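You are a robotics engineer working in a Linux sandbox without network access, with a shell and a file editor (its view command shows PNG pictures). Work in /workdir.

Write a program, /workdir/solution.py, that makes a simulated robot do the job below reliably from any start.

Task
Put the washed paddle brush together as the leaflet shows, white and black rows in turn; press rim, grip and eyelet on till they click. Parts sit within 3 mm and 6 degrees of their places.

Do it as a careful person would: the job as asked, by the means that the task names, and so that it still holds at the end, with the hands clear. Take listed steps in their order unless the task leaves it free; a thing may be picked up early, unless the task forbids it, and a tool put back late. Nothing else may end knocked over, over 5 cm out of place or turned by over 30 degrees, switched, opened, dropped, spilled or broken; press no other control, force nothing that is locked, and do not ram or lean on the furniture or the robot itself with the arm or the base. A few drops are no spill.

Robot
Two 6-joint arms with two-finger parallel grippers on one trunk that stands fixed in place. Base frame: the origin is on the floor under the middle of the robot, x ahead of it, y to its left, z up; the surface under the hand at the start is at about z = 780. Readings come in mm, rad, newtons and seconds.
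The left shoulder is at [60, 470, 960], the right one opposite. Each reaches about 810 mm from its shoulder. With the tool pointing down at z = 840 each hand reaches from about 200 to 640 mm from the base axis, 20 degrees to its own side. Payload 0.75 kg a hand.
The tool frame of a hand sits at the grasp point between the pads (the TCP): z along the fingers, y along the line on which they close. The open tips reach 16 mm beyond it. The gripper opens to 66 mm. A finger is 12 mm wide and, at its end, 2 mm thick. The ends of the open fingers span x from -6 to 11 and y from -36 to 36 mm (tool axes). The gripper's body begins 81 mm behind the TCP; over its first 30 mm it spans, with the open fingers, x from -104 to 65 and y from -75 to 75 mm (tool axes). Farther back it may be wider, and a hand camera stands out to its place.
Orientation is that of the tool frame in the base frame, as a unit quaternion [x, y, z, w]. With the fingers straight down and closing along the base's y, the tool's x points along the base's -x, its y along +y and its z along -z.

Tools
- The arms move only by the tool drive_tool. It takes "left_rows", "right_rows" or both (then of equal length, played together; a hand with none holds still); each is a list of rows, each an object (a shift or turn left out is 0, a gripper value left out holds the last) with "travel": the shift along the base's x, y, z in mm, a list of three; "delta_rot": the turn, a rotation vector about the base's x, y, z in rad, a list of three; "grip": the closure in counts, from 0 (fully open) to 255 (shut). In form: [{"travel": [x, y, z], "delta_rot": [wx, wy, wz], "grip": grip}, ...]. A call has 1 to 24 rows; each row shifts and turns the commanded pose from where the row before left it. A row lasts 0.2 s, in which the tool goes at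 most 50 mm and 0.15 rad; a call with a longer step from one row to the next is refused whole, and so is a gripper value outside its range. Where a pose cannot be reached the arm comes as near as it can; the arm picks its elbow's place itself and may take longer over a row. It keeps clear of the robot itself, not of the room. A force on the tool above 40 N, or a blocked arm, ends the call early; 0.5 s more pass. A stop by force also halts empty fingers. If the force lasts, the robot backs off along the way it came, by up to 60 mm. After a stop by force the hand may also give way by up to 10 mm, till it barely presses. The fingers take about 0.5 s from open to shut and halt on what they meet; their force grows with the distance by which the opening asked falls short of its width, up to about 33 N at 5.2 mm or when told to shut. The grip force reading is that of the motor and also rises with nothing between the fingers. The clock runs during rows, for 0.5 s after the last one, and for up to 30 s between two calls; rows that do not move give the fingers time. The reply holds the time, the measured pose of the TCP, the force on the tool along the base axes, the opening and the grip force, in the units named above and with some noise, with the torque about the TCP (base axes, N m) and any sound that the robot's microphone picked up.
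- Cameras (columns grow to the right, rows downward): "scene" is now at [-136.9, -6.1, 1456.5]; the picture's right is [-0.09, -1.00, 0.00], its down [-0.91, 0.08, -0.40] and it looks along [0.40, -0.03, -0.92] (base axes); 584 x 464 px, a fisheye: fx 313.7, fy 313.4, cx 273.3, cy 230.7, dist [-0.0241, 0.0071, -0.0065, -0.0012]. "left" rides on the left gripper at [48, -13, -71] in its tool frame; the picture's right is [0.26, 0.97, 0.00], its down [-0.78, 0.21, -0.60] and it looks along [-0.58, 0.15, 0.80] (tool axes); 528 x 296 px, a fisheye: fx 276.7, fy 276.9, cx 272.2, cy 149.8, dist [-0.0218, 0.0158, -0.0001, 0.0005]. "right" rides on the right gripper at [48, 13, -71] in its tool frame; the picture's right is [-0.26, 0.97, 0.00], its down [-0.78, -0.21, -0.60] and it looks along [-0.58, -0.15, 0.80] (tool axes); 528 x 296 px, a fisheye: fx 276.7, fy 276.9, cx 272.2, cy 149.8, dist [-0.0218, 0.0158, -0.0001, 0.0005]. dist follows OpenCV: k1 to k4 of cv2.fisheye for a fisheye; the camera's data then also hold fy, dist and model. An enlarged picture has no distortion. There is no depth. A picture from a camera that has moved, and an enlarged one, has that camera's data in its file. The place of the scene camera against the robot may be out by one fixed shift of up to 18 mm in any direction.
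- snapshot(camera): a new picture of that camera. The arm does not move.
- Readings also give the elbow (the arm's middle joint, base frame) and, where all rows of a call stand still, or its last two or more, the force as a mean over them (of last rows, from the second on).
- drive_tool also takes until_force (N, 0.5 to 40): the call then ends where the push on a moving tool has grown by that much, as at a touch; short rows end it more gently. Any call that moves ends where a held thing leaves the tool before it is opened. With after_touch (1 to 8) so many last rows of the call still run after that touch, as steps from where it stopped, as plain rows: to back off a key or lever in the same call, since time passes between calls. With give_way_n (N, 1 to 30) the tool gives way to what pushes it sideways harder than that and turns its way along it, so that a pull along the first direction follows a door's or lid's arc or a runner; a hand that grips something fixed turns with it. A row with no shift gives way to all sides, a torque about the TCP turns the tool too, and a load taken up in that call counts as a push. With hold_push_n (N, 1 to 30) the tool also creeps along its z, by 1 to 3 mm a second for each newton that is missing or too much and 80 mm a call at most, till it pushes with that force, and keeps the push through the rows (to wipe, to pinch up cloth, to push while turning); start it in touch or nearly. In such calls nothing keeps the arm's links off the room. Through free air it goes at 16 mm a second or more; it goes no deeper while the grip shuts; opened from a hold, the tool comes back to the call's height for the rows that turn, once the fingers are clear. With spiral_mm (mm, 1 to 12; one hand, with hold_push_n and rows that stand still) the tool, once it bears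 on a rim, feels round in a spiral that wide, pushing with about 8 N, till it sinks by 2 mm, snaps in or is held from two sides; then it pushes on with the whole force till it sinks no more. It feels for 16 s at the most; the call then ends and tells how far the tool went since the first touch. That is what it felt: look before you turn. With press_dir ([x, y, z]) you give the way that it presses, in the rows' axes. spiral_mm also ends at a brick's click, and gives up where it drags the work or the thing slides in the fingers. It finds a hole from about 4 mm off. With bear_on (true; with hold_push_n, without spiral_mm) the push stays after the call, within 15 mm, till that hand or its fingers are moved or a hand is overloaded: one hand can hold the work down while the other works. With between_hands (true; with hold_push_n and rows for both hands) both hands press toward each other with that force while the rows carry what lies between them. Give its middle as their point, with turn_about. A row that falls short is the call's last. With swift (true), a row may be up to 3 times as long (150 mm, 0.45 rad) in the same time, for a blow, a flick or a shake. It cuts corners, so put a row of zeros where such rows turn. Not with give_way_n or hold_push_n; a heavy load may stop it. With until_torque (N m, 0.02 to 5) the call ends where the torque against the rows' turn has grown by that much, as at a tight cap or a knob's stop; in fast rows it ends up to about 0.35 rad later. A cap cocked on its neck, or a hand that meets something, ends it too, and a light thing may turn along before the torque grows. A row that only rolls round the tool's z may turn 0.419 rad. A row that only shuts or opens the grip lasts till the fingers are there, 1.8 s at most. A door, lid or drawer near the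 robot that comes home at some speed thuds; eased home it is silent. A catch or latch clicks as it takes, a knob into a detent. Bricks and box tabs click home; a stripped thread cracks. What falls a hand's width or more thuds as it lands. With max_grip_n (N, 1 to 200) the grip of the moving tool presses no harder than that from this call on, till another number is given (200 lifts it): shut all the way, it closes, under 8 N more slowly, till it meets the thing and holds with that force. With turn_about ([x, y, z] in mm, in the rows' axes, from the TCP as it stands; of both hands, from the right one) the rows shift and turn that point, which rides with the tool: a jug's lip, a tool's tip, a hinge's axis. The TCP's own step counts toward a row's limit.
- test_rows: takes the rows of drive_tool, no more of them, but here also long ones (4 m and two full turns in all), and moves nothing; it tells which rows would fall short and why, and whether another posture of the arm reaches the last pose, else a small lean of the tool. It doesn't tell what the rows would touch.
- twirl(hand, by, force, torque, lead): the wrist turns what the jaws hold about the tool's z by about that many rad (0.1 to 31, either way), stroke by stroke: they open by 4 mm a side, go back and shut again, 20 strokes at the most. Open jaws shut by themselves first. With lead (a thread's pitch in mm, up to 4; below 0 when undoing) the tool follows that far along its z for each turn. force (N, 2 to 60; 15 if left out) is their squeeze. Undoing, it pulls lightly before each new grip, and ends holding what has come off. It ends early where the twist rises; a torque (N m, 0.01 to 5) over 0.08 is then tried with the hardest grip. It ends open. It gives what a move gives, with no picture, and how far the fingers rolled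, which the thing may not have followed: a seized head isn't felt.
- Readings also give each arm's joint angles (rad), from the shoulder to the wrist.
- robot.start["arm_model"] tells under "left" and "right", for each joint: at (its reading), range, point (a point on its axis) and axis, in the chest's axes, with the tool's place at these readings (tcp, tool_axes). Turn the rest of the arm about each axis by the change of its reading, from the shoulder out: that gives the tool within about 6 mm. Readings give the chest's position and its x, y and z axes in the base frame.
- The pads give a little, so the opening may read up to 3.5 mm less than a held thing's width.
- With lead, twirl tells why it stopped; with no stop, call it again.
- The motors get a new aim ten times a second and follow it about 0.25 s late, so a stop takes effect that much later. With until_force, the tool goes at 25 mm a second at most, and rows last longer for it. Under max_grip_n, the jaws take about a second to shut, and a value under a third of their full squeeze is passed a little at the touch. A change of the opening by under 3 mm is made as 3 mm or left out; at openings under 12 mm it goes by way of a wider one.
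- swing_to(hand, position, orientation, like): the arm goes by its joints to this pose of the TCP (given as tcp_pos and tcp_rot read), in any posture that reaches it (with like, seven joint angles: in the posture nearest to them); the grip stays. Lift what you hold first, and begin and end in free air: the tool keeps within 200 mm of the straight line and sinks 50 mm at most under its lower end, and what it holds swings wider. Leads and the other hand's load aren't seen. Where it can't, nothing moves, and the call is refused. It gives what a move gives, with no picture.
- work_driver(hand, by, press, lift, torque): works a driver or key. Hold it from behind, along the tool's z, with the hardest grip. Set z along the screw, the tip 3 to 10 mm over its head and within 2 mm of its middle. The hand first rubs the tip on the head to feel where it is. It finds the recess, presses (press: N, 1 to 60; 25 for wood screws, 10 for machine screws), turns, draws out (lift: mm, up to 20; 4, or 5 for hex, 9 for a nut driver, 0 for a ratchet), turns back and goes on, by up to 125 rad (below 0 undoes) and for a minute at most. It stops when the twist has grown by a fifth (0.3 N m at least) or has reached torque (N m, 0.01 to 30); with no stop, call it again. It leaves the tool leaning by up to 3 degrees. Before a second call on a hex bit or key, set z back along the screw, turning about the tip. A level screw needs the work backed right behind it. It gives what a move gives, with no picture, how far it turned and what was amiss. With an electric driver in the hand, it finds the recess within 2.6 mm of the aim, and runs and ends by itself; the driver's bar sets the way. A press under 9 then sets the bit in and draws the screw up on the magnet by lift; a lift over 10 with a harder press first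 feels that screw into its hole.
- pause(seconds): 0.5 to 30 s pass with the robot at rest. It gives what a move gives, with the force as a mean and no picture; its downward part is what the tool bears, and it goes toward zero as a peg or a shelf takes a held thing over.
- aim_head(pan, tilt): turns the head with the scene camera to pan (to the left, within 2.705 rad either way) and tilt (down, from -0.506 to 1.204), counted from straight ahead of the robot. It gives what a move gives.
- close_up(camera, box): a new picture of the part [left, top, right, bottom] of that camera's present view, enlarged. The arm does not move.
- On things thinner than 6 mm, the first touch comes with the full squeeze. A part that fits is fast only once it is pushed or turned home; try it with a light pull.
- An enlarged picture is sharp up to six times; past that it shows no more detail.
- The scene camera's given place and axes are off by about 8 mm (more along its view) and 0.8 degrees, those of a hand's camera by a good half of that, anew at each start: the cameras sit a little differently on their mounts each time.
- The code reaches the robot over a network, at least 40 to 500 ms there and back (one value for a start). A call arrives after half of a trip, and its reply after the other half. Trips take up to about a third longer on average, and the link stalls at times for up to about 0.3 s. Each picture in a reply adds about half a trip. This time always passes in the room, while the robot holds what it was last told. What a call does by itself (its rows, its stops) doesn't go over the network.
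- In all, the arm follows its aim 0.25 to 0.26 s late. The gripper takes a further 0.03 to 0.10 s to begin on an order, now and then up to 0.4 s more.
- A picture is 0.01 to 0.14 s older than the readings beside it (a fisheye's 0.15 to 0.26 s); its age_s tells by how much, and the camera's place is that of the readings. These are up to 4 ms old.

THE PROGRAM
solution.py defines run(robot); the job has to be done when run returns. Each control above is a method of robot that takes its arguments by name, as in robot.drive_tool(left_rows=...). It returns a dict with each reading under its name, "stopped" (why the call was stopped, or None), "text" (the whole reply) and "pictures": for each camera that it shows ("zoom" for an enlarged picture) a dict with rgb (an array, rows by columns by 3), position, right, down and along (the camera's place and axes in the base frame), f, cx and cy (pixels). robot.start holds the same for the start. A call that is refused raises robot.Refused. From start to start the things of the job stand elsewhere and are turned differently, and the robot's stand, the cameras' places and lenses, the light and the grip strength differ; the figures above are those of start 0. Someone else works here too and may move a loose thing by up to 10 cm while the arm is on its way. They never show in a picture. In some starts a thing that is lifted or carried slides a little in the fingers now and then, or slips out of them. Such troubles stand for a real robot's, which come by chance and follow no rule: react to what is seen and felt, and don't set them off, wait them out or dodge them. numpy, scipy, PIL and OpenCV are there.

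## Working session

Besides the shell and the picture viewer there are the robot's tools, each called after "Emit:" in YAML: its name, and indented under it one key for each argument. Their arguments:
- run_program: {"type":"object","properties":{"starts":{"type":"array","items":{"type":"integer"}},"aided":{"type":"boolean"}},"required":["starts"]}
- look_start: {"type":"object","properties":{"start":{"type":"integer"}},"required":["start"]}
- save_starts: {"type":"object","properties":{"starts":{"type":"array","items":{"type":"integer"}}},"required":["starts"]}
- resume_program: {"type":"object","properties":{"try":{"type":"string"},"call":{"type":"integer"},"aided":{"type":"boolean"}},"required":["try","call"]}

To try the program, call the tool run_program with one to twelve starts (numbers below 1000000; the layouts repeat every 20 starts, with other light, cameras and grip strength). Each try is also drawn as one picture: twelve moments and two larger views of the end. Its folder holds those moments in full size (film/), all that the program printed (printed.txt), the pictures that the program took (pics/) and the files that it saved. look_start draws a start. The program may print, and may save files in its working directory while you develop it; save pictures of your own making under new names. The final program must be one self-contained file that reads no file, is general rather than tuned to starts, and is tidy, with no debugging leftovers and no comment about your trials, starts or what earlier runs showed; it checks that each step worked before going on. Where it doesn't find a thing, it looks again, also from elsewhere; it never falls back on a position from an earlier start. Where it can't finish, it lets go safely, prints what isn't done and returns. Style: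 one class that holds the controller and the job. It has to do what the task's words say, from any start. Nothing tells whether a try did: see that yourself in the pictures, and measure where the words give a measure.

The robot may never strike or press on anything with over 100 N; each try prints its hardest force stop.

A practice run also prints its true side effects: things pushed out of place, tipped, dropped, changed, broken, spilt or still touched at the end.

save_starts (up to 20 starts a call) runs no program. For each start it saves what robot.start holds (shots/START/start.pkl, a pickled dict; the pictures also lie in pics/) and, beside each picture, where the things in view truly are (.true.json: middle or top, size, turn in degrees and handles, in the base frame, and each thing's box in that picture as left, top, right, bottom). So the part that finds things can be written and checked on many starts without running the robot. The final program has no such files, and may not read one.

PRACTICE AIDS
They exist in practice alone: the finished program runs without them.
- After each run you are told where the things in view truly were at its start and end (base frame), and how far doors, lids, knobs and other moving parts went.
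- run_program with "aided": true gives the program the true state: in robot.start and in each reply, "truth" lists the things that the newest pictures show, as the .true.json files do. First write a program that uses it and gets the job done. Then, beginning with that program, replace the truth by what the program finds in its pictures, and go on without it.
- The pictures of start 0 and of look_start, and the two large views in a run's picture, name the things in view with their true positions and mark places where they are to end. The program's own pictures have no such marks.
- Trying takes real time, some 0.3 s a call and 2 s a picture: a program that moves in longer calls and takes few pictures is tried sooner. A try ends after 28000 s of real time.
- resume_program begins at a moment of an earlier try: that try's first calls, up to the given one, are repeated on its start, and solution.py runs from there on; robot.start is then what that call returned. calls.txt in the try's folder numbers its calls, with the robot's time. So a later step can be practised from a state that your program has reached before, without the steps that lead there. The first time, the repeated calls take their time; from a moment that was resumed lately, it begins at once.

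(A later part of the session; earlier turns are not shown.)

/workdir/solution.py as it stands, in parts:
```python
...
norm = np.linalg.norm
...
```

View /workdir/v/a.png

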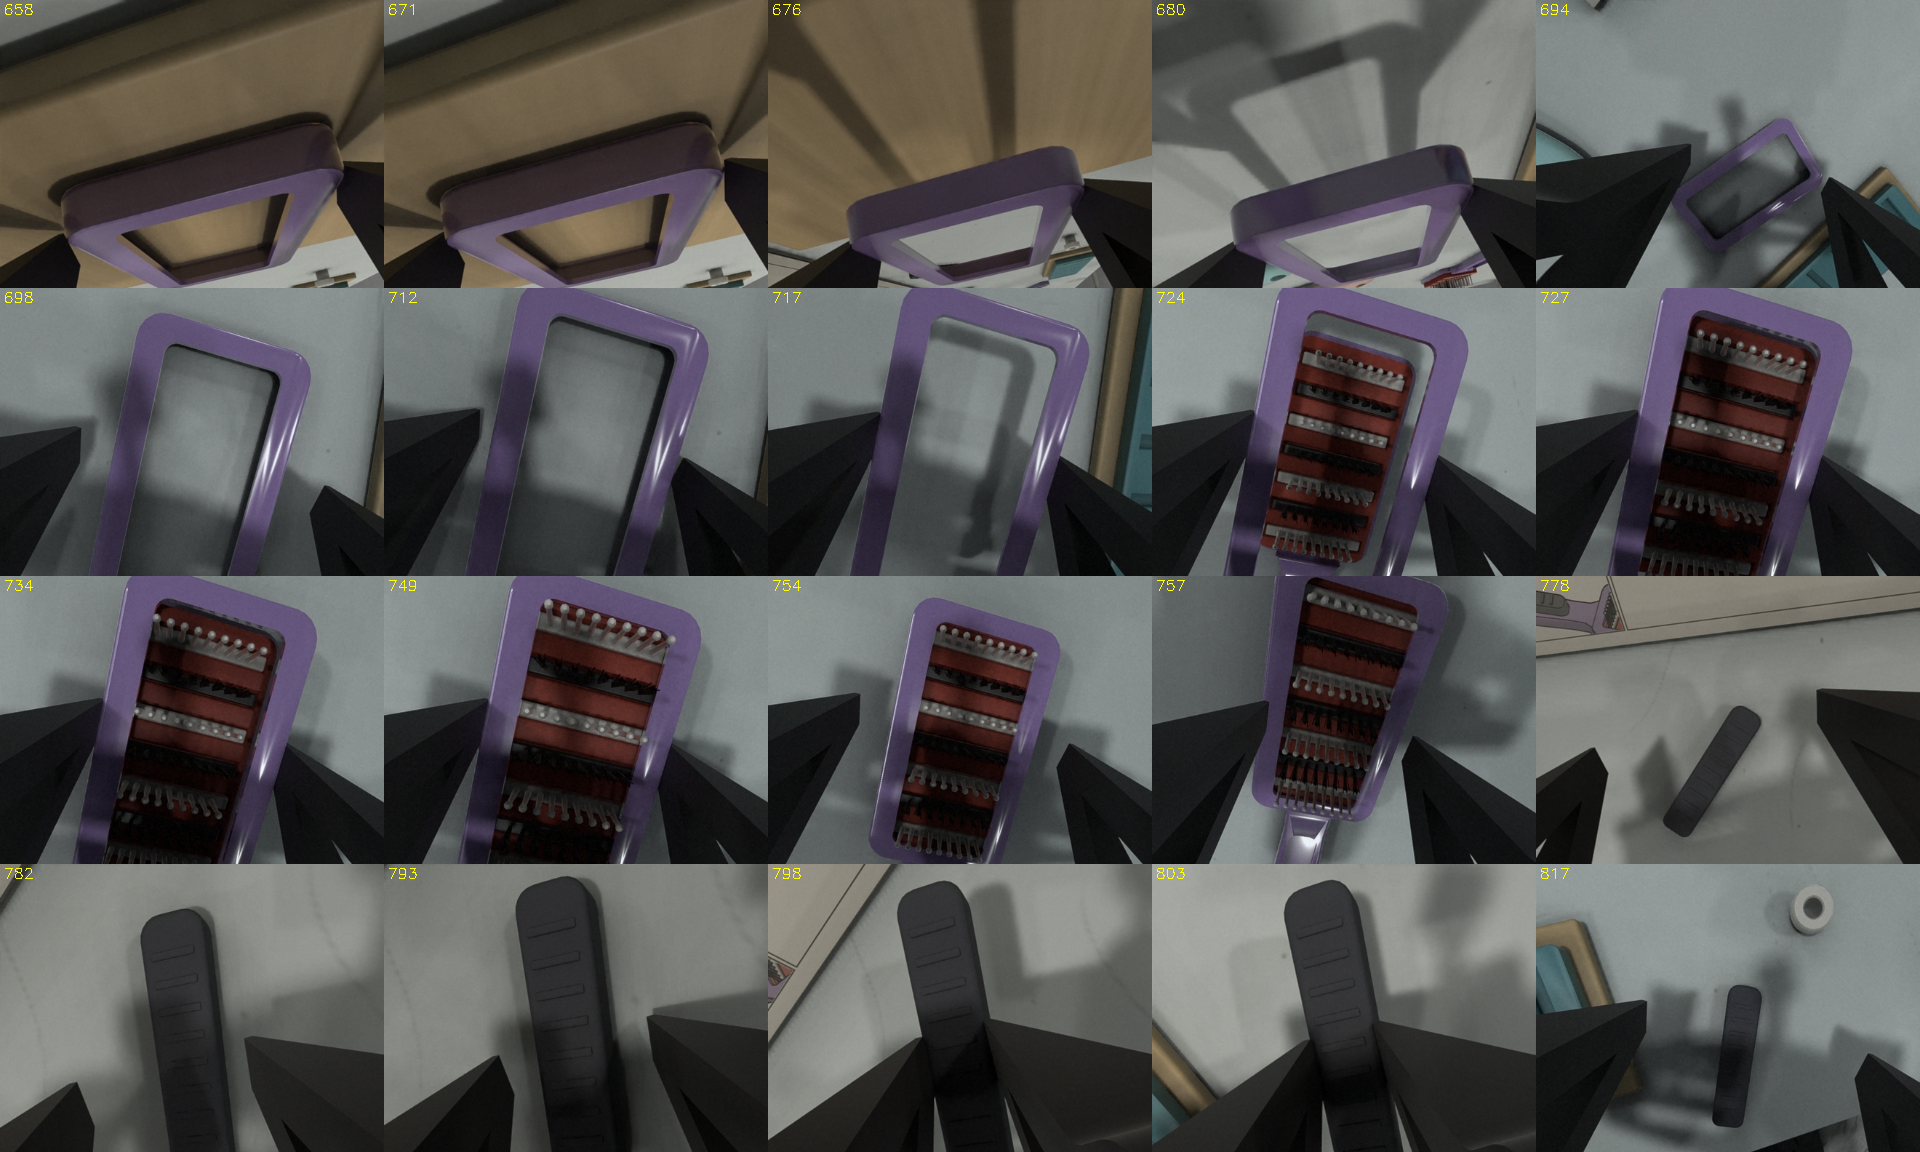

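```bash
cd /workdir && cat > dev/measure35.py <<'E'
import numpy as np
D={
104:((431,-70,150),[(412,-59,799,-30),(401,-52,798,-30),(389,-46,799,150),(379,-39,798,-30),(367,-33,799,150),(356,-26,798,-30),(345,-19,799,149)],(378,-39,789,-30),(379,-39,792,150),(471,-93,793,-30),(517,-120,789,None)),
105:((300,7,-89),[(300,-15,799,92),(301,-28,798,-88),(301,-41,799,-88),(301,-54,798,-88),(302,-67,799,92),(302,-80,798,-88),(302,-93,799,-88)],(301,-54,789,-88),(301,-54,792,91),(298,53,793,92),(297,106,789,None)),
108:((434,-34,94),[(432,-12,799,94),(431,1,798,94),(430,14,799,-86),(429,27,798,-86),(428,40,799,94),(428,53,798,94),(427,66,799,-86)],(429,26,789,94),(429,27,792,94),(438,-80,793,-86),(442,-133,789,None)),
110:((415,73,-149),[(396,62,799,31),(385,55,798,30),(374,49,799,31),(362,42,798,31),(352,35,799,31),(340,28,798,-149),(329,22,799,-149)],(363,42,789,31),(363,42,792,-149),(454,97,793,31),(500,124,789,None)),
114:((449,-89,90),[(449,-67,799,-91),(449,-54,798,-91),(449,-41,799,-90),(449,-28,798,-90),(449,-15,799,89),(449,-2,798,-90),(450,11,799,-90)],(449,-28,789,-90),(449,-28,792,89),(449,-135,793,90),(449,-188,789,None)),
119:((526,391,92),[(525,413,799,-88),(524,426,798,-88),(524,438,799,-88),(524,451,798,-88),(523,465,799,-88),(523,478,798,92),(523,491,799,-88)],(523,451,789,92),(523,451,792,-89),(527,344,793,92),(529,291,789,None)),
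129:((426,126,-108),[(419,105,799,-108),(415,93,798,-108),(411,80,799,-108),(407,68,798,-108),(403,55,799,72),(399,43,798,-108),(395,31,799,-108)],(407,68,789,-108),(407,68,792,72),(440,170,793,-108),(457,220,789,None)),
120:((329,32,-90),[(330,11,799,90),(330,-2,798,90),(330,-15,799,90),(330,-28,798,90),(330,-42,799,90),(330,-54,798,-90),(330,-68,799,90)],(329,-28,789,-90),(329,-29,792,90),(329,78,793,90),(329,131,789,None)),
121:((520,430,66),[(529,450,799,-114),(534,461,798,66),(539,473,799,66),(545,485,798,66),(550,497,799,66),None,(561,520,799,65)],(545,485,789,65),(545,485,792,66),(501,388,793,65),(479,339,789,None)),
136:((338,93,-139),[(322,78,799,40),(312,69,798,40),(303,61,799,41),(293,53,798,-139),(283,44,799,41),(273,36,798,-139),(263,27,799,41)],(292,53,789,-139),(292,53,792,41),(373,123,793,-139),(413,158,789,None)),
132:((514,448,29),[(533,459,799,29),(544,466,798,29),(555,472,799,29),(567,478,798,29),(578,485,799,29),(589,491,798,29),(601,497,799,29)],(567,478,789,-151),(567,478,792,29),(474,426,793,-150),(428,400,789,None)),
138:((479,48,-94),[(477,26,799,86),(476,13,798,-94),(476,0,799,-94),(475,-13,798,-94),(474,-26,799,-94),(473,-39,798,-93),(472,-52,799,-94)],(475,-13,789,87),(475,-13,792,87),(482,94,793,-94),(486,147,789,None))}
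for s,(b,rows,c,r,g,e) in D.items():
    u=np.array([np.cos(np.radians(b[2])),np.sin(np.radians(b[2]))]);w=[];a=[]
    for p,x in list(zip(rows,60.5+13*np.arange(-3,4)))+[(c,60.5),(r,60.5),(g,-46.2),(e,-99.3)]:
        if p is None: continue
        w.append(np.linalg.norm(np.array(p[:2])-b[:2]-x*u))
        if p[3] is not None:a.append(abs((p[3]-b[2]+90)%180-90))
    print(s,'worst mm %.1f  deg %d'%(max(w),max(a)))
E
python3 dev/measure35.py; grep -n "does not go in" solution.py; wc -l src/*
```

```text
104 worst mm 1.3  deg 1
105 worst mm 1.3  deg 1
108 worst mm 1.1  deg 0
110 worst mm 1.2  deg 1
114 worst mm 1.1  deg 1
119 worst mm 1.0  deg 1
129 worst mm 1.1  deg 0
120 worst mm 1.1  deg 0
121 worst mm 1.0  deg 1
136 worst mm 1.4  deg 1
132 worst mm 1.4  deg 1
138 worst mm 0.8  deg 1
1873:        raise RuntimeError(f"the {part.name} does not go in")
   146 src/a_geom.py
   170 src/b_shapes.py
   346 src/c_see.py
   183 src/d_arm.py
   175 src/e_parts.py
   558 src/f_ctl.py
   528 src/g_job.py
     4 src/z_run.py
  2110 total
```

```bash
cd /workdir && cat src/g_job.py
```

```text
    # ------------------------------------------------------------ the view from the head

    def overview(self):
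        """The whole table as one sharp picture, seen straight down from the scene camera."""
        self.park_both()
        self.call("aim_head", pan=0.0, tilt=0.8)
        lens = self.call("snapshot", camera="scene")["pictures"]["scene"]
        into = inv(camera_pose(lens))
        return mosaic([self.close_up("scene", lens, apply(into, grid((x, x + 350), (y, y + 380), TABLE)))
                       for x in (AREA[0], AREA[0] + 350) for y in AREA[1] + np.array([0, 380, 760])])

    def survey(self, things):
        """Finds things in the view from the head."""
        view, first = self.overview(), self.bare is None
        if first:
            self.bare = bare_table(view)
            self.leaflet = leaflet_pose(self.bare)
        top = cv2.convexHull(cv2.findNonZero(self.bare))
        leaflet = box(-4, 150, -LEAFLET_WIDTH / 2 - 15, LEAFLET_WIDTH / 2 + 15, 0, 265)
        leaflet[0, 2] = LEAFLET_SLOPE
        self.blinds = [moved(self.leaflet, [leaflet]),
                       [box(0, AREA[0] + top[..., 1].min() - 15, -1000, 1000, TABLE, TABLE + 10)]]
        for thing in things:
            found = candidates(view, thing.shape, np.r_[AREA + np.divide(AREA_SIZE, 2), TABLE], AREA_SIZE[1] / 2,
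                               moved(inv(view.pose), np.vstack(self.blinds + self.clutter(thing))), 25)
            thing.pose = max(found, key=lambda option: option[0] - self.unlikeliness(thing, option[1]))[1]
            on_board = thing in self.parts and inset(footprint(self.board), thing) > 0
            level = LEVELS[-1] if inset(top, thing) < -12 else BOARD * on_board
            self.move_thing(thing, on_level(thing, view.pose[:3, 3], level))
            thing.seen_by, thing.surveyed = None, True
        if first:
            self.map_table(top)

    def unlikeliness(self, thing, pose):
        """A thing is not where the hands have looked in vain, and a row is not far from where it was lost."""
        distances = [norm(apply(pose, thing.shape.corners.mean(0)) - place) for place in thing.absent]
        if thing in self.rows:
            far = max(distances[0] - 80, 0) / 700
            return 0.1 * np.less(distances[1:], 30).sum() + far + (not self.may_lie(thing, pose))
        return 0.3 * np.less(distances, 45).sum()

    def map_table(self, top):
        """Counts the places of the things that will be taken away as bare table."""
        for thing in self.things:
            if thing not in (self.rack, self.board):
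                cv2.fillConvexPoly(self.bare, footprint(thing, 8), 1)
        self.bare &= cv2.fillConvexPoly(np.zeros_like(self.bare), top, 1)

    # ------------------------------------------------------------ planning

    def free_spots(self, thing, rest, count):
        """Up to so many poses on the bare table with room for a thing and for the fingers, and their costs."""
        yaws = range(0, thing.shape.period or 1 if rest[2, 2] > 0.9 else 360, 15)
        turned = np.array([frame(yaw=yaw) @ rest for yaw in yaws])
        room = self.bare.copy()
        for other in self.things:
            if other is not thing and not other.host:
                cv2.fillConvexPoly(room, footprint(other), 0)
        room = cv2.distanceTransform(room, cv2.DIST_L2, 5)
        cells = 16 * np.argwhere(room[::16, ::16] > 25)
        places = np.c_[AREA + cells, np.full(len(cells), TABLE)]
        spots = np.tile(turned, (len(places), 1, 1))
        spots[:, :3, 3] += np.repeat(places, len(turned), 0)
        rim = thing.shape.edges[:, :3][::len(thing.shape.edges) // 60]
        cells = rim @ spots[:, :2, :3].transpose(0, 2, 1) + spots[:, None, :2, 3] - AREA
        clear = sample(room, cells[..., ::-1], cv2.BORDER_CONSTANT).min(1)
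        keep = np.random.default_rng(0).permutation(np.flatnonzero(clear > 20))[:count]
        return spots[keep], 2 * np.exp(-(clear[keep] - 20) / 8)

    def reach_costs(self, poses):
        return np.array([self.reach_cost(arm, poses) for arm in self.arms])

    def table_costs(self, thing, count=2000):
        """Free spots, and the cost of holding a thing there by arm, spot and grasp."""
        grasps, all_spots, all_costs = thing.grasps, [], []
        for rest in thing.shape.rests[:2]:
            spots, tightness = self.free_spots(thing, rest, count)
            holding = grasps.costs + crowding(rest @ grasps.poses, grasps.widths, [], 0) + (rest[2, 2] < 0.9)
            costs, usable = np.full((2, len(spots), len(holding)), np.inf), np.isfinite(holding)
            costs[..., usable] = (holding[usable] + tightness[:, None]
                                  + self.reach_costs(spots[:, None] @ grasps.poses[usable]))
            all_spots.append(spots)
            all_costs.append(costs)
        return np.concatenate(all_spots), np.concatenate(all_costs, 1)

    def seat_costs(self, part, body_poses):
        """The cost of setting a part in, by arm, pose of the body, seat and grasp.

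        Close to its shoulder an arm is stiff, and sinks at a slant.
        """
        brush = SimpleNamespace(shape=self.body.shape, pose=np.eye(4))
        costs = np.full((2, len(body_poses), len(part.seats), len(part.grasps.costs)), np.inf)
        for index, seat in enumerate(part.seats):
            poses = seat @ part.grasps.poses
            holding = (np.where(poses[:, 2, 2] < -np.cos(np.radians(50)), part.grasps.costs, np.inf)
                       + crowding(raised(poses, 0.3 * part.depth), part.grasps.widths, [brush], 0))
            if part in (self.cushion, self.grip):
                holding = holding + (poses[:, 0, 0] < 0)
            usable = np.isfinite(holding)
            costs[:, :, index, usable] = holding[usable] + self.reach_costs(body_poses[:, None] @ poses[usable])
        places = (body_poses @ part.seats[0])[:, :2, 3]
        radii = np.array([norm(places - arm.shoulder[:2], axis=1) for arm in self.arms])
        return costs + ((400 - radii).clip(min=0)[..., None, None] / 70) ** 2

    def grasp_options(self, thing):
        """The tool's poses in a thing's frame by cant and grasp, and by arm the cost of taking it so where it is."""
        (options, costs), floor = canted(thing.grasps), min(TABLE, corners_of(thing)[:, 2].min())
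        poses, obstacles = thing.pose @ options[:1 if thing.host else None], self.neighbours(thing, 120)
        leans = np.degrees(np.arccos(-poses[..., 2, 2].clip(-1, 1)))
        costs = (costs[:len(poses)] + [crowding(row, thing.grasps.widths, obstacles, floor) for row in poses]
                 + (leans / 40) ** 2 + np.where(leans < 55, thing.shunned, np.inf))
        return options, costs + self.reach_costs(poses)

    def grasp_costs(self, thing):
        return self.grasp_options(thing)[1].min(1)

    def supply(self, thing):
        """By arm and grasp, the least cost of getting a thing into the hand."""
        costs = self.grasp_costs(thing)
        if thing.host:
            return costs
        there = self.table_costs(thing)[1]
        return ferried(ferried(costs, there)[0], there)[0]

    def plan(self, thing, goal_costs, change_cost):
        """The cost of getting a thing to a goal that costs so much by arm and grasp, and the first move.

        A move is an arm, a grasp, and the spot where the thing is set down to be taken anew, if any.
        It costs more to bring in an arm that is parked.
        """
        taking, onward = self.grasp_costs(thing), goal_costs
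        taking += [[change_cost * arm.parked] for arm in self.arms]
        if (taking + goal_costs).min() > MOVE_COST + 2 and not thing.host:
            spots, there = self.table_costs(thing)
            onward, by_spot = ferried(ferried(goal_costs, there)[0], there)
        side, index = np.unravel_index((taking + onward).argmin(), taking.shape)
        direct = goal_costs[side, index] <= onward[side, index]
        spot = None if direct else spots[(by_spot + there[side, :, index]).argmin()]
        return (taking + onward).min(), (self.arms[side], index, spot)

    def work_spot(self, parts):
        """Where the body lies best for these parts, the first of which can't wait. None if it may stay."""
        spots, there = self.table_costs(self.body, 12000)
        moving = MOVE_COST * (1 + 2 * len(self.fitted)) + (self.supply(self.body)[:, None] + there).min((0, 2))
        keep = np.argsort(moving)[:min(np.isfinite(moving).sum(), 4000)]
        spots, total = np.concatenate([[self.body.pose], spots[keep]]), np.r_[0, moving[keep]]
        for part in parts:
            costs = (self.supply(part)[:, None, None] + self.seat_costs(part, spots)).min((0, 2, 3))
            total += np.minimum(costs, 1000 if part is parts[0] else 25)
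            keep = np.argsort(total)[:1500 if len(part.seats) < 4 else 1]
            spots, total = spots[keep], total[keep]
        return None if np.allclose(spots[0], self.body.pose) else spots[0]

    # ------------------------------------------------------------ picking up and setting down

    def take(self, thing, goal_costs, target=None):
        """Picks a thing up for a goal, ferrying it first if need be. Gives the arm, or None if there is no way.

        The target is looked at beforehand, while the hand is empty.
        """
        guide, looks = thing.host or thing, 0
        for _ in range(14):
            cost, (arm, index, spot) = self.plan(thing, goal_costs(), 0.5 * looks ** 2)
            looks += 1
            if cost > 40:
                if thing.host or thing.seen_by:
                    return None
                self.sight(self.nearest_arm(thing), guide, levelled(thing.pose) @ tool_pose(0, 0, 0, 10))
            elif target and spot is None and target.seen_by is not arm:
                self.sight(arm, target, target.pose @ tool_pose(0, 0, 0, 10))
            elif guide.seen_by is not arm:
                self.sight(arm, guide, thing.pose @ thing.grasps.poses[index])
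            else:
                self.pick(arm, thing, index)
                if spot is None:
                    return arm
                self.put(arm, spot)
                looks = 0
        raise RuntimeError(f"no grasp for the {thing.name} was found")

    def pick(self, arm, thing, index):
        guide, width, (options, costs) = thing.host or thing, thing.grasps.widths[index], self.grasp_options(thing)
        grasp = options[costs[self.arms.index(arm), :, index].argmin(), index]
        above = max(corners_of(thing)[:, 2].max() - apply(thing.pose @ grasp, TIP)[2], 0) + 7
        view = self.approach(arm, guide, inv(guide.pose) @ thing.pose @ grasp, above + 22, opening_for(width))
        if thing.host and not self.stands(arm, view, thing):
            thing.host = thing.seen_by = None
            raise RuntimeError(f"{thing.name} is not in the rack")
        similar = norm(thing.grasps.poses[:, :3, 1] - grasp[:3, 1], axis=1) < 0.3
        growth = 1 + 0.4 * similar + 1.1 * (np.arange(len(similar)) == index)
        thing.shunned = np.minimum((thing.shunned + 1) * growth - 1, 20)

        # The fingers feel for the ground under a row that lies on its side.
        hover = 3.5 if thing in self.rows and tilt_of(thing.pose) > 60 else 0
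        self.travel(arm, raised(thing.pose @ grasp, above), stride=15)
        self.arrive(arm, raised(thing.pose @ grasp, hover + 0.5))
        for _ in range(3):
            self.settle(arm, raised(thing.pose @ grasp, hover), TIP, MEDIUM * [1, 1, 1 + hover, 1, 1, 1], tries=5)
            self.look(arm, guide, NEAR)
            miss = pose_error(raised(thing.pose @ grasp, hover) @ frame(*TIP), self.pose(arm) @ frame(*TIP))
            miss = norm(miss[:3] / [1, 1, 1 + hover])
            if miss < 1.6:
                break
        if miss > 3:
            guide.seen_by = None
            raise RuntimeError(f"the fingers do not get down to the {thing.name}")
        if hover:
            self.sink(arm, apply(thing.pose @ grasp, TIP)[2] - 4, TIP)

        tips = thing.grasps.poses[index] @ frame(*TIP)
        miss = offset(thing.pose @ tips, self.pose(arm) @ frame(*TIP))
        self.set_gap(arm, 0)
        if not width - 5 < self.gap(arm) < width + 2:
            self.set_gap(arm, opening_for(width))
            guide.seen_by = None
            raise RuntimeError(f"the fingers did not close on the {thing.name}")
        arm.in_hand = arm.anchor = frame(*TIP) @ inv(nudge(tips, miss * [1, 0, 1, 0, 1, 0]))
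        arm.held, arm.held_match, arm.index, arm.width = thing, None, index, width
        arm.origin = thing.seat if thing.host else None
        thing.host, thing.absent, thing.shunned = None, [], thing.shunned * 0.5
        self.rise(arm, 42)
        self.check_held(arm)

    def let_go(self, arm):
        thing = arm.held
        thing.pose, thing.level, arm.held = self.pose(arm) @ arm.in_hand, None, None
        self.set_gap(arm, opening_for(arm.width))
        self.rise(arm, 30)

    def put(self, arm, spot):
        """Sets what the hand holds down on the table."""
        self.go_to(arm, self.within_reach(arm, spot @ inv(arm.in_hand), (spot @ inv(arm.in_hand))[2, 3] + 30))
        self.check_held(arm)
        goal = spot @ inv(arm.in_hand)
        self.arrive(arm, raised(goal, 7))
        height = apply(goal, TIP)[2]
        for depth in (2, 6, 10):
            self.sink(arm, height - depth, TIP)
            if apply(self.pose(arm), TIP)[2] > height - depth + 2:
                break
        arm.held.seen_by = None
        self.let_go(arm)

    def put_away(self, arm):
        """Tries once to return a row to the rack; sets anything else down on a good spot close by."""
        thing, seat, arm.origin = arm.held, arm.origin, None
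        if seat is not None:
            return self.insert(arm, self.rack, seat)
        spots, costs = self.table_costs(thing)
        remoteness = 0.3 * self.reach_costs(frame(z=10) @ spots @ DOWN).min(0).clip(max=10)
        distance = norm(spots[:, :3, 3] - thing.pose[:3, 3], axis=1)
        self.put(arm, spots[np.argmin(costs[self.arms.index(arm), :, arm.index] + remoteness + distance / 200)])

    def feel_depth(self, arm, early):
        """A part that lands early hangs that much lower in the fingers, along the camera's line of sight."""
        if 1 < early < 7:
            sight = arm.in_hand[:3, 3] - arm.mount[:3, 3]
            shift = frame(*sight * min(early, 3) / -(self.pose(arm)[2, :3] @ sight))
            arm.anchor, arm.in_hand = shift @ arm.in_hand, shift @ arm.in_hand

    def insert(self, arm, host, seat):
        """Sets what the hand holds into a seat of the body or the rack, and lets go of it there."""
        part = arm.held

        def goal(height):
            return raised(host.pose @ seat, height) @ inv(arm.in_hand)

        if host.seen_by is not arm:
            self.sight(arm, host, goal(0))
        self.approach(arm, host, seat @ inv(arm.in_hand), 30 + 12 * (part in (*self.rows, self.rim)))
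        self.travel(arm, goal(part.depth + 12), stride=8)
        rest, shift, self.clicked = CLICK_TRAVEL if part.presses else 0, np.zeros(2), False
        for attempt in range(10):
            # The rim may nudge the pins while it is lined up among them, so by turns it hovers above them.
            hover = 11 if part is self.rim and attempt % 2 else 5.5
            dither = RANDOM.normal(0, 0.12 * min(attempt, 5), 2)
            self.look(arm, host, LOOSE if attempt else NEAR)
            self.arrive(arm, goal(part.depth + hover + 1))
            for slack in (3, part.slack):
                self.settle(arm, frame(*shift + dither) @ goal(part.depth - 0.5), arm.in_hand[:3, 3],
                            FINE * [slack, slack, 1, 1, 1, slack], hover)
                if slack > part.slack:
                    self.look(arm, host, TIGHT)
            self.sink(arm, (host.pose @ seat)[2, 3] + rest - 2, arm.in_hand[:3, 3])
            if not self.clicked:
                self.look(arm, host, LOOSE)
            allowed = rest + (0.55 + 0.03 * attempt) * (part.depth - rest)
            if self.clicked or standing_out(part, host.pose @ seat) < allowed:
                part.host, part.seat, part.seen_by = host, seat, arm
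                return self.let_go(arm)
            self.feel_depth(arm, clearance(part, host.pose @ seat) - part.depth)
            shift = np.clip(shift - 0.3 * ((part.pose - host.pose @ seat)[:2, 3] - dither), -1, 1)
            self.rise(arm, part.depth + 12 - offset(host.pose @ seat, part.pose)[2])
        raise RuntimeError(f"the {part.name} does not go in")

    # ------------------------------------------------------------ the job

    def nearest_arm(self, thing):
        return min(self.arms, key=lambda arm: norm(middle_of(thing) - arm.shoulder))

    def look_over(self, arm, thing, height):
        """A picture of all of a thing."""
        tool = levelled(thing.pose) @ tool_pose(90, 0, 0, 25)
        if thing.seen_by is not arm:
            self.sight(arm, thing, tool)
        self.go_to(arm, self.vantage(arm, thing, tool, height, 10), 66)
        return self.look(arm, thing, LOOSE)

    def stands(self, arm, view, row):
        """Whether a row of the right colour is where it is thought to be, as far as a picture shows the place."""
        fit = self.fit(arm, view, row, np.array([1.0, 1.0, 0.5, 0.03, 0.03, 0.03]))
        return fit.share < 0.2 or fit.match > 0.52 and fit.tint > -0.6

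    def sort_rows(self):
        """Tells the white rows in the rack from the black ones, and deals them out from its ends inwards."""
        arm = self.nearest_arm(self.rack)
        view = self.look_over(arm, self.rack, 105)
        screens = self.screens(arm, view, self.rack)

        def lightness(x):
            pose = inv(view.pose) @ self.rack.pose @ frame(x, 0, 11, 90)
            light, dark = (tint(view, pose, self.rows[0].shape.inside, one, screens) for one in ("light", "dark"))
            return light - dark

        slots = sorted(RACK_SLOTS, key=lightness, reverse=True)
        whites = sum(row.shape.colour == "light" for row in self.rows)
        for row, x in zip(self.rows, sorted(slots[:whites], key=abs)[::-1] + sorted(slots[whites:], key=abs)):
            row.host, row.seat = self.rack, frame(x, 0, 11, 90)
        self.move_thing(self.rack, self.rack.pose)
        return lightness(slots[whites - 1]) > lightness(slots[whites]) + 0.4

    def count_as_fitted(self, parts):
        self.fitted, self.body.shape = parts, body_shape()
        for part in parts:
            self.body.shape = joined(self.body.shape, part.shape, part.seat, part not in self.rows)

    def gapes(self, arm, view, seat):
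        """Whether a row's slot shows the red of the cushion."""
        slot = inv(view.pose) @ self.body.pose @ seat
        return tint(view, slot, grid(range(-20, 21), (0,), 6.2), "red", self.screens(arm, view), -1) > -0.6

    def check_rows(self):
        """Makes sure that all slots are filled; a row that has left its slot is fitted again."""
        arm = self.nearest_arm(self.body)
        view = self.look_over(arm, self.body, 62)
        lost = [row for row in self.rows if self.gapes(arm, view, row.seat)]
        for row in lost:
            row.pose, row.host, row.seen_by = self.body.pose @ row.seat, None, None
        self.count_as_fitted([part for part in self.fitted if part not in lost])
        self.parts[:0] = lost
        return True

    def is_seated(self, arm, view, part):
        """Whether a picture shows a part in its seat, or ready to be pressed home there."""
        prior = raised(self.body.pose @ part.seat, CLICK_TRAVEL if part.presses else 0)
        fit = self.fit(arm, view, part, np.array([1.2, 1.2, 1.0, 0.03, 0.03, 0.02]), prior)
        if fit.match < 0.45 or norm(offset(prior, fit.pose)[:2]) > 2.2 * part.slack:
            return False
        part.pose = fit.pose
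        return standing_out(part, prior) < 0.6 * part.depth and not (
            part in self.rows and self.gapes(arm, view, part.seat))

    def inspect(self, arm, part):
        """Whether a part that has been let go is in its seat. In doubt it is looked at from another side."""
        if self.body.seen_by is arm and self.is_seated(arm, self.look(arm, self.body, LOOSE), part):
            return True
        self.body.seen_by = None
        return self.is_seated(arm, self.look_over(arm, self.body, 62), part)

    def press_home(self, arm, part):
        """Presses on a part with the fingertips, harder each time, till it clicks."""
        poses = self.body.pose @ part.seat @ part.presses.poses
        turned = norm(poses[:, :3, 0] - self.pose(arm)[:3, 0], axis=1)
        index = np.argmin(part.presses.costs + self.reach_cost(arm, poses) + turned
                          + crowding(poses, part.presses.widths, [self.body], TABLE))

        def goal(height):
            return raised(self.body.pose @ part.seat @ part.presses.poses[index], CLICK_TRAVEL + height)

        self.travel(arm, goal(28), stride=20, gap=part.presses.widths[index])
        self.look(arm, self.body, NEAR)
        self.arrive(arm, goal(6))
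        self.settle(arm, goal(0), TIP, MEDIUM * [0.8, 0.8, 2.5, 1, 1, 2], 5)
        self.sink(arm, apply(goal(-3), TIP)[2], TIP)
        for force in (14, 20, 26, 31, 35):
            if not self.clicked:
                self.press(arm, force, TIP)
        self.relax(arm)
        self.rise(arm, 30)

    def secure(self, arm, part):
        """Checks a part that has been set in, and presses it home if it is one that clicks. True once it is home."""
        for _ in range(3 if part.presses else 0):
            if self.clicked or not self.inspect(arm, part):
                break
            self.press_home(arm, part)
        return self.clicked if part.presses else self.inspect(arm, part)

    def clear_body(self, spared=None):
        """Takes away one part that lies on the body or against it. False if there is none."""
        if self.body.seen_by is None:
            self.sight(self.nearest_arm(self.body), self.body, self.body.pose @ tool_pose(90, 0, 0, 10))
        for part in self.parts:
            if part is not spared and not part.host and overlaps(part, self.body):
                costs = self.table_costs(part)[1].min(1, initial=np.inf)
                arm = self.take(part, lambda: costs)
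                if arm:
                    self.put_away(arm)
                    return True
        return False

    def arrange(self):
        """One try at getting the body to where the arms can best work on it. True once it lies there."""
        spot, grasps = self.work_spot(self.parts), self.body.grasps
        if spot is None:
            return True
        if self.clear_body():
            return False
        arm = self.take(self.body, lambda: grasps.costs + crowding(grasps.poses, grasps.widths, [], 0)
                        + self.reach_costs(spot @ grasps.poses))
        if arm is None:
            raise RuntimeError("the body cannot be moved")
        self.put(arm, spot)
        return True

    def fit_part(self, part):
        """One try at putting a part into the brush. True once it is in."""
        def goal_costs():
            return self.seat_costs(part, self.body.pose[None])[:, 0]

        if part.host is not self.body:
            if self.clear_body(part):
                return False
            arm = self.take(part, lambda: goal_costs().min(1), self.body)
            if arm is None:
                part.seen_by = None
                self.arrange()
                return False
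            if part in (self.cushion, self.grip) and (part.grasps.poses[arm.index] @ arm.in_hand)[2, 3] > 2.6:
                raise RuntimeError(f"the {part.name} sits too deep in the fingers")
            self.insert(arm, self.body, part.seats[goal_costs()[self.arms.index(arm), :, arm.index].argmin()])
        if not self.secure(part.seen_by, part):
            part.host = part.seen_by = None
            raise RuntimeError(f"the {part.name} is not in its place")
        self.count_as_fitted([*self.fitted, self.parts.pop(0)])
        return True

    def free_hands(self):
        """Takes the hands up from their work, and puts away what they hold."""
        for arm in self.arms:
            arm.lead[:] = 0
            if arm.parked or arm.aim is None:
                continue
            if arm.held and not self.holding(arm):
                arm.held.pose = levelled(self.pose(arm) @ arm.in_hand)
                arm.held.seen_by, arm.held = None, None
            self.relax(arm)
            if self.pose(arm)[2, 3] < TABLE + CRUISE - 20:
                self.rise(arm, 25)
            if arm.held:
                self.put_away(arm)

    def recover(self):
        """Gets ready for a new try after a trouble, and looks from the head for what is missing."""
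        self.free_hands()
        if self.missing:
            thing, self.missing = self.missing, None
            thing.absent.append(middle_of(thing))
            self.survey([thing])

    def persist(self, step, tries):
        """Repeats a step till it says that it is done, recovering from what goes wrong."""
        trouble = None
        for _ in range(tries):
            try:
                if trouble:
                    self.recover()
                trouble = None
                if step():
                    return
            except self.troubles as new:
                trouble = new
                self.note(new)
        raise trouble or RuntimeError("no way to go on was found")

    def note(self, trouble):
        print(f"{self.reply['time_s']:.0f} s: {trouble}")

    def park_both(self):
        for arm in self.arms:
            self.park(arm)

    def withdraw(self):
        self.missing = None
        self.free_hands()
        self.park_both()
        return True

    def assemble(self):
        self.park_both()
        for arm in self.arms:
            self.persist(lambda: self.find_fingers(arm), 3)
        self.survey([self.board, self.rack, self.body, self.cushion, self.rim, self.grip, self.eyelet])
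        for arm in self.arms:
            self.persist(lambda: self.calibrate(arm), 4)
        self.persist(self.sort_rows, 4)
        self.persist(self.arrange, 8)
        checks = 3
        while self.parts:
            self.persist(lambda: self.fit_part(self.parts[0]), 12)
            if self.fitted == [self.cushion]:
                self.persist(self.arrange, 8)
            if checks and self.parts and self.parts[0] is self.rim:
                checks -= 1
                self.persist(self.check_rows, 4)

    def work(self):
        try:
            self.assemble()
        except self.troubles as trouble:
            print(f"Giving up: {trouble}. Not fitted: {', '.join(part.name for part in self.parts)}.")
        else:
            print("The brush is put together; rim, grip and eyelet have clicked home.")
        try:
            self.persist(self.withdraw, 4)
        except self.troubles as trouble:
            print(f"The hands could not be taken clear: {trouble}.")
```

```bash
cd /workdir && cat > dev/pics.py <<'E'
import cv2,glob,numpy as np,os,sys
run,t0,t1,n=sys.argv[1],float(sys.argv[2]),float(sys.argv[3]),int(sys.argv[4])
T={int(l.split()[0]):(float(l.split()[1]),l.split()[3]) for l in open(f'runs/{run}/calls.txt') if l[0].isdigit()}
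zt=[v[0] for k,v in sorted(T.items()) if v[1]=='close_up']
fs=sorted(glob.glob(f'runs/{run}/pics/*_zoom.png'),key=lambda f:int(os.path.basename(f).split('_')[0]))
print(len(zt),len(fs))
sel=[(t,f) for t,f in zip(zt,fs) if t0<=t<=t1]
print(len(sel))
sel=[sel[int(i)] for i in np.unique(np.linspace(0,len(sel)-1,n).round())]
ims=[]
for t,f in sel:
    im=cv2.imread(f); s=min(384/im.shape[1],288/im.shape[0]); im=cv2.resize(im,None,fx=s,fy=s); im=cv2.copyMakeBorder(im,0,288-im.shape[0],0,384-im.shape[1],cv2.BORDER_CONSTANT)
    cv2.putText(im,'%s %.0fs'%(os.path.basename(f)[:-9],t),(3,14),0,.5,(0,255,255),1); ims.append(im)
while len(ims)%5: ims.append(ims[0]*0)
cv2.imwrite('v/a.png',np.vstack([np.hstack(ims[i:i+5]) for i in range(0,len(ims),5)]))
E
python3 dev/pics.py 035_start129 380 1080 25
```

```text
212 212
70
```

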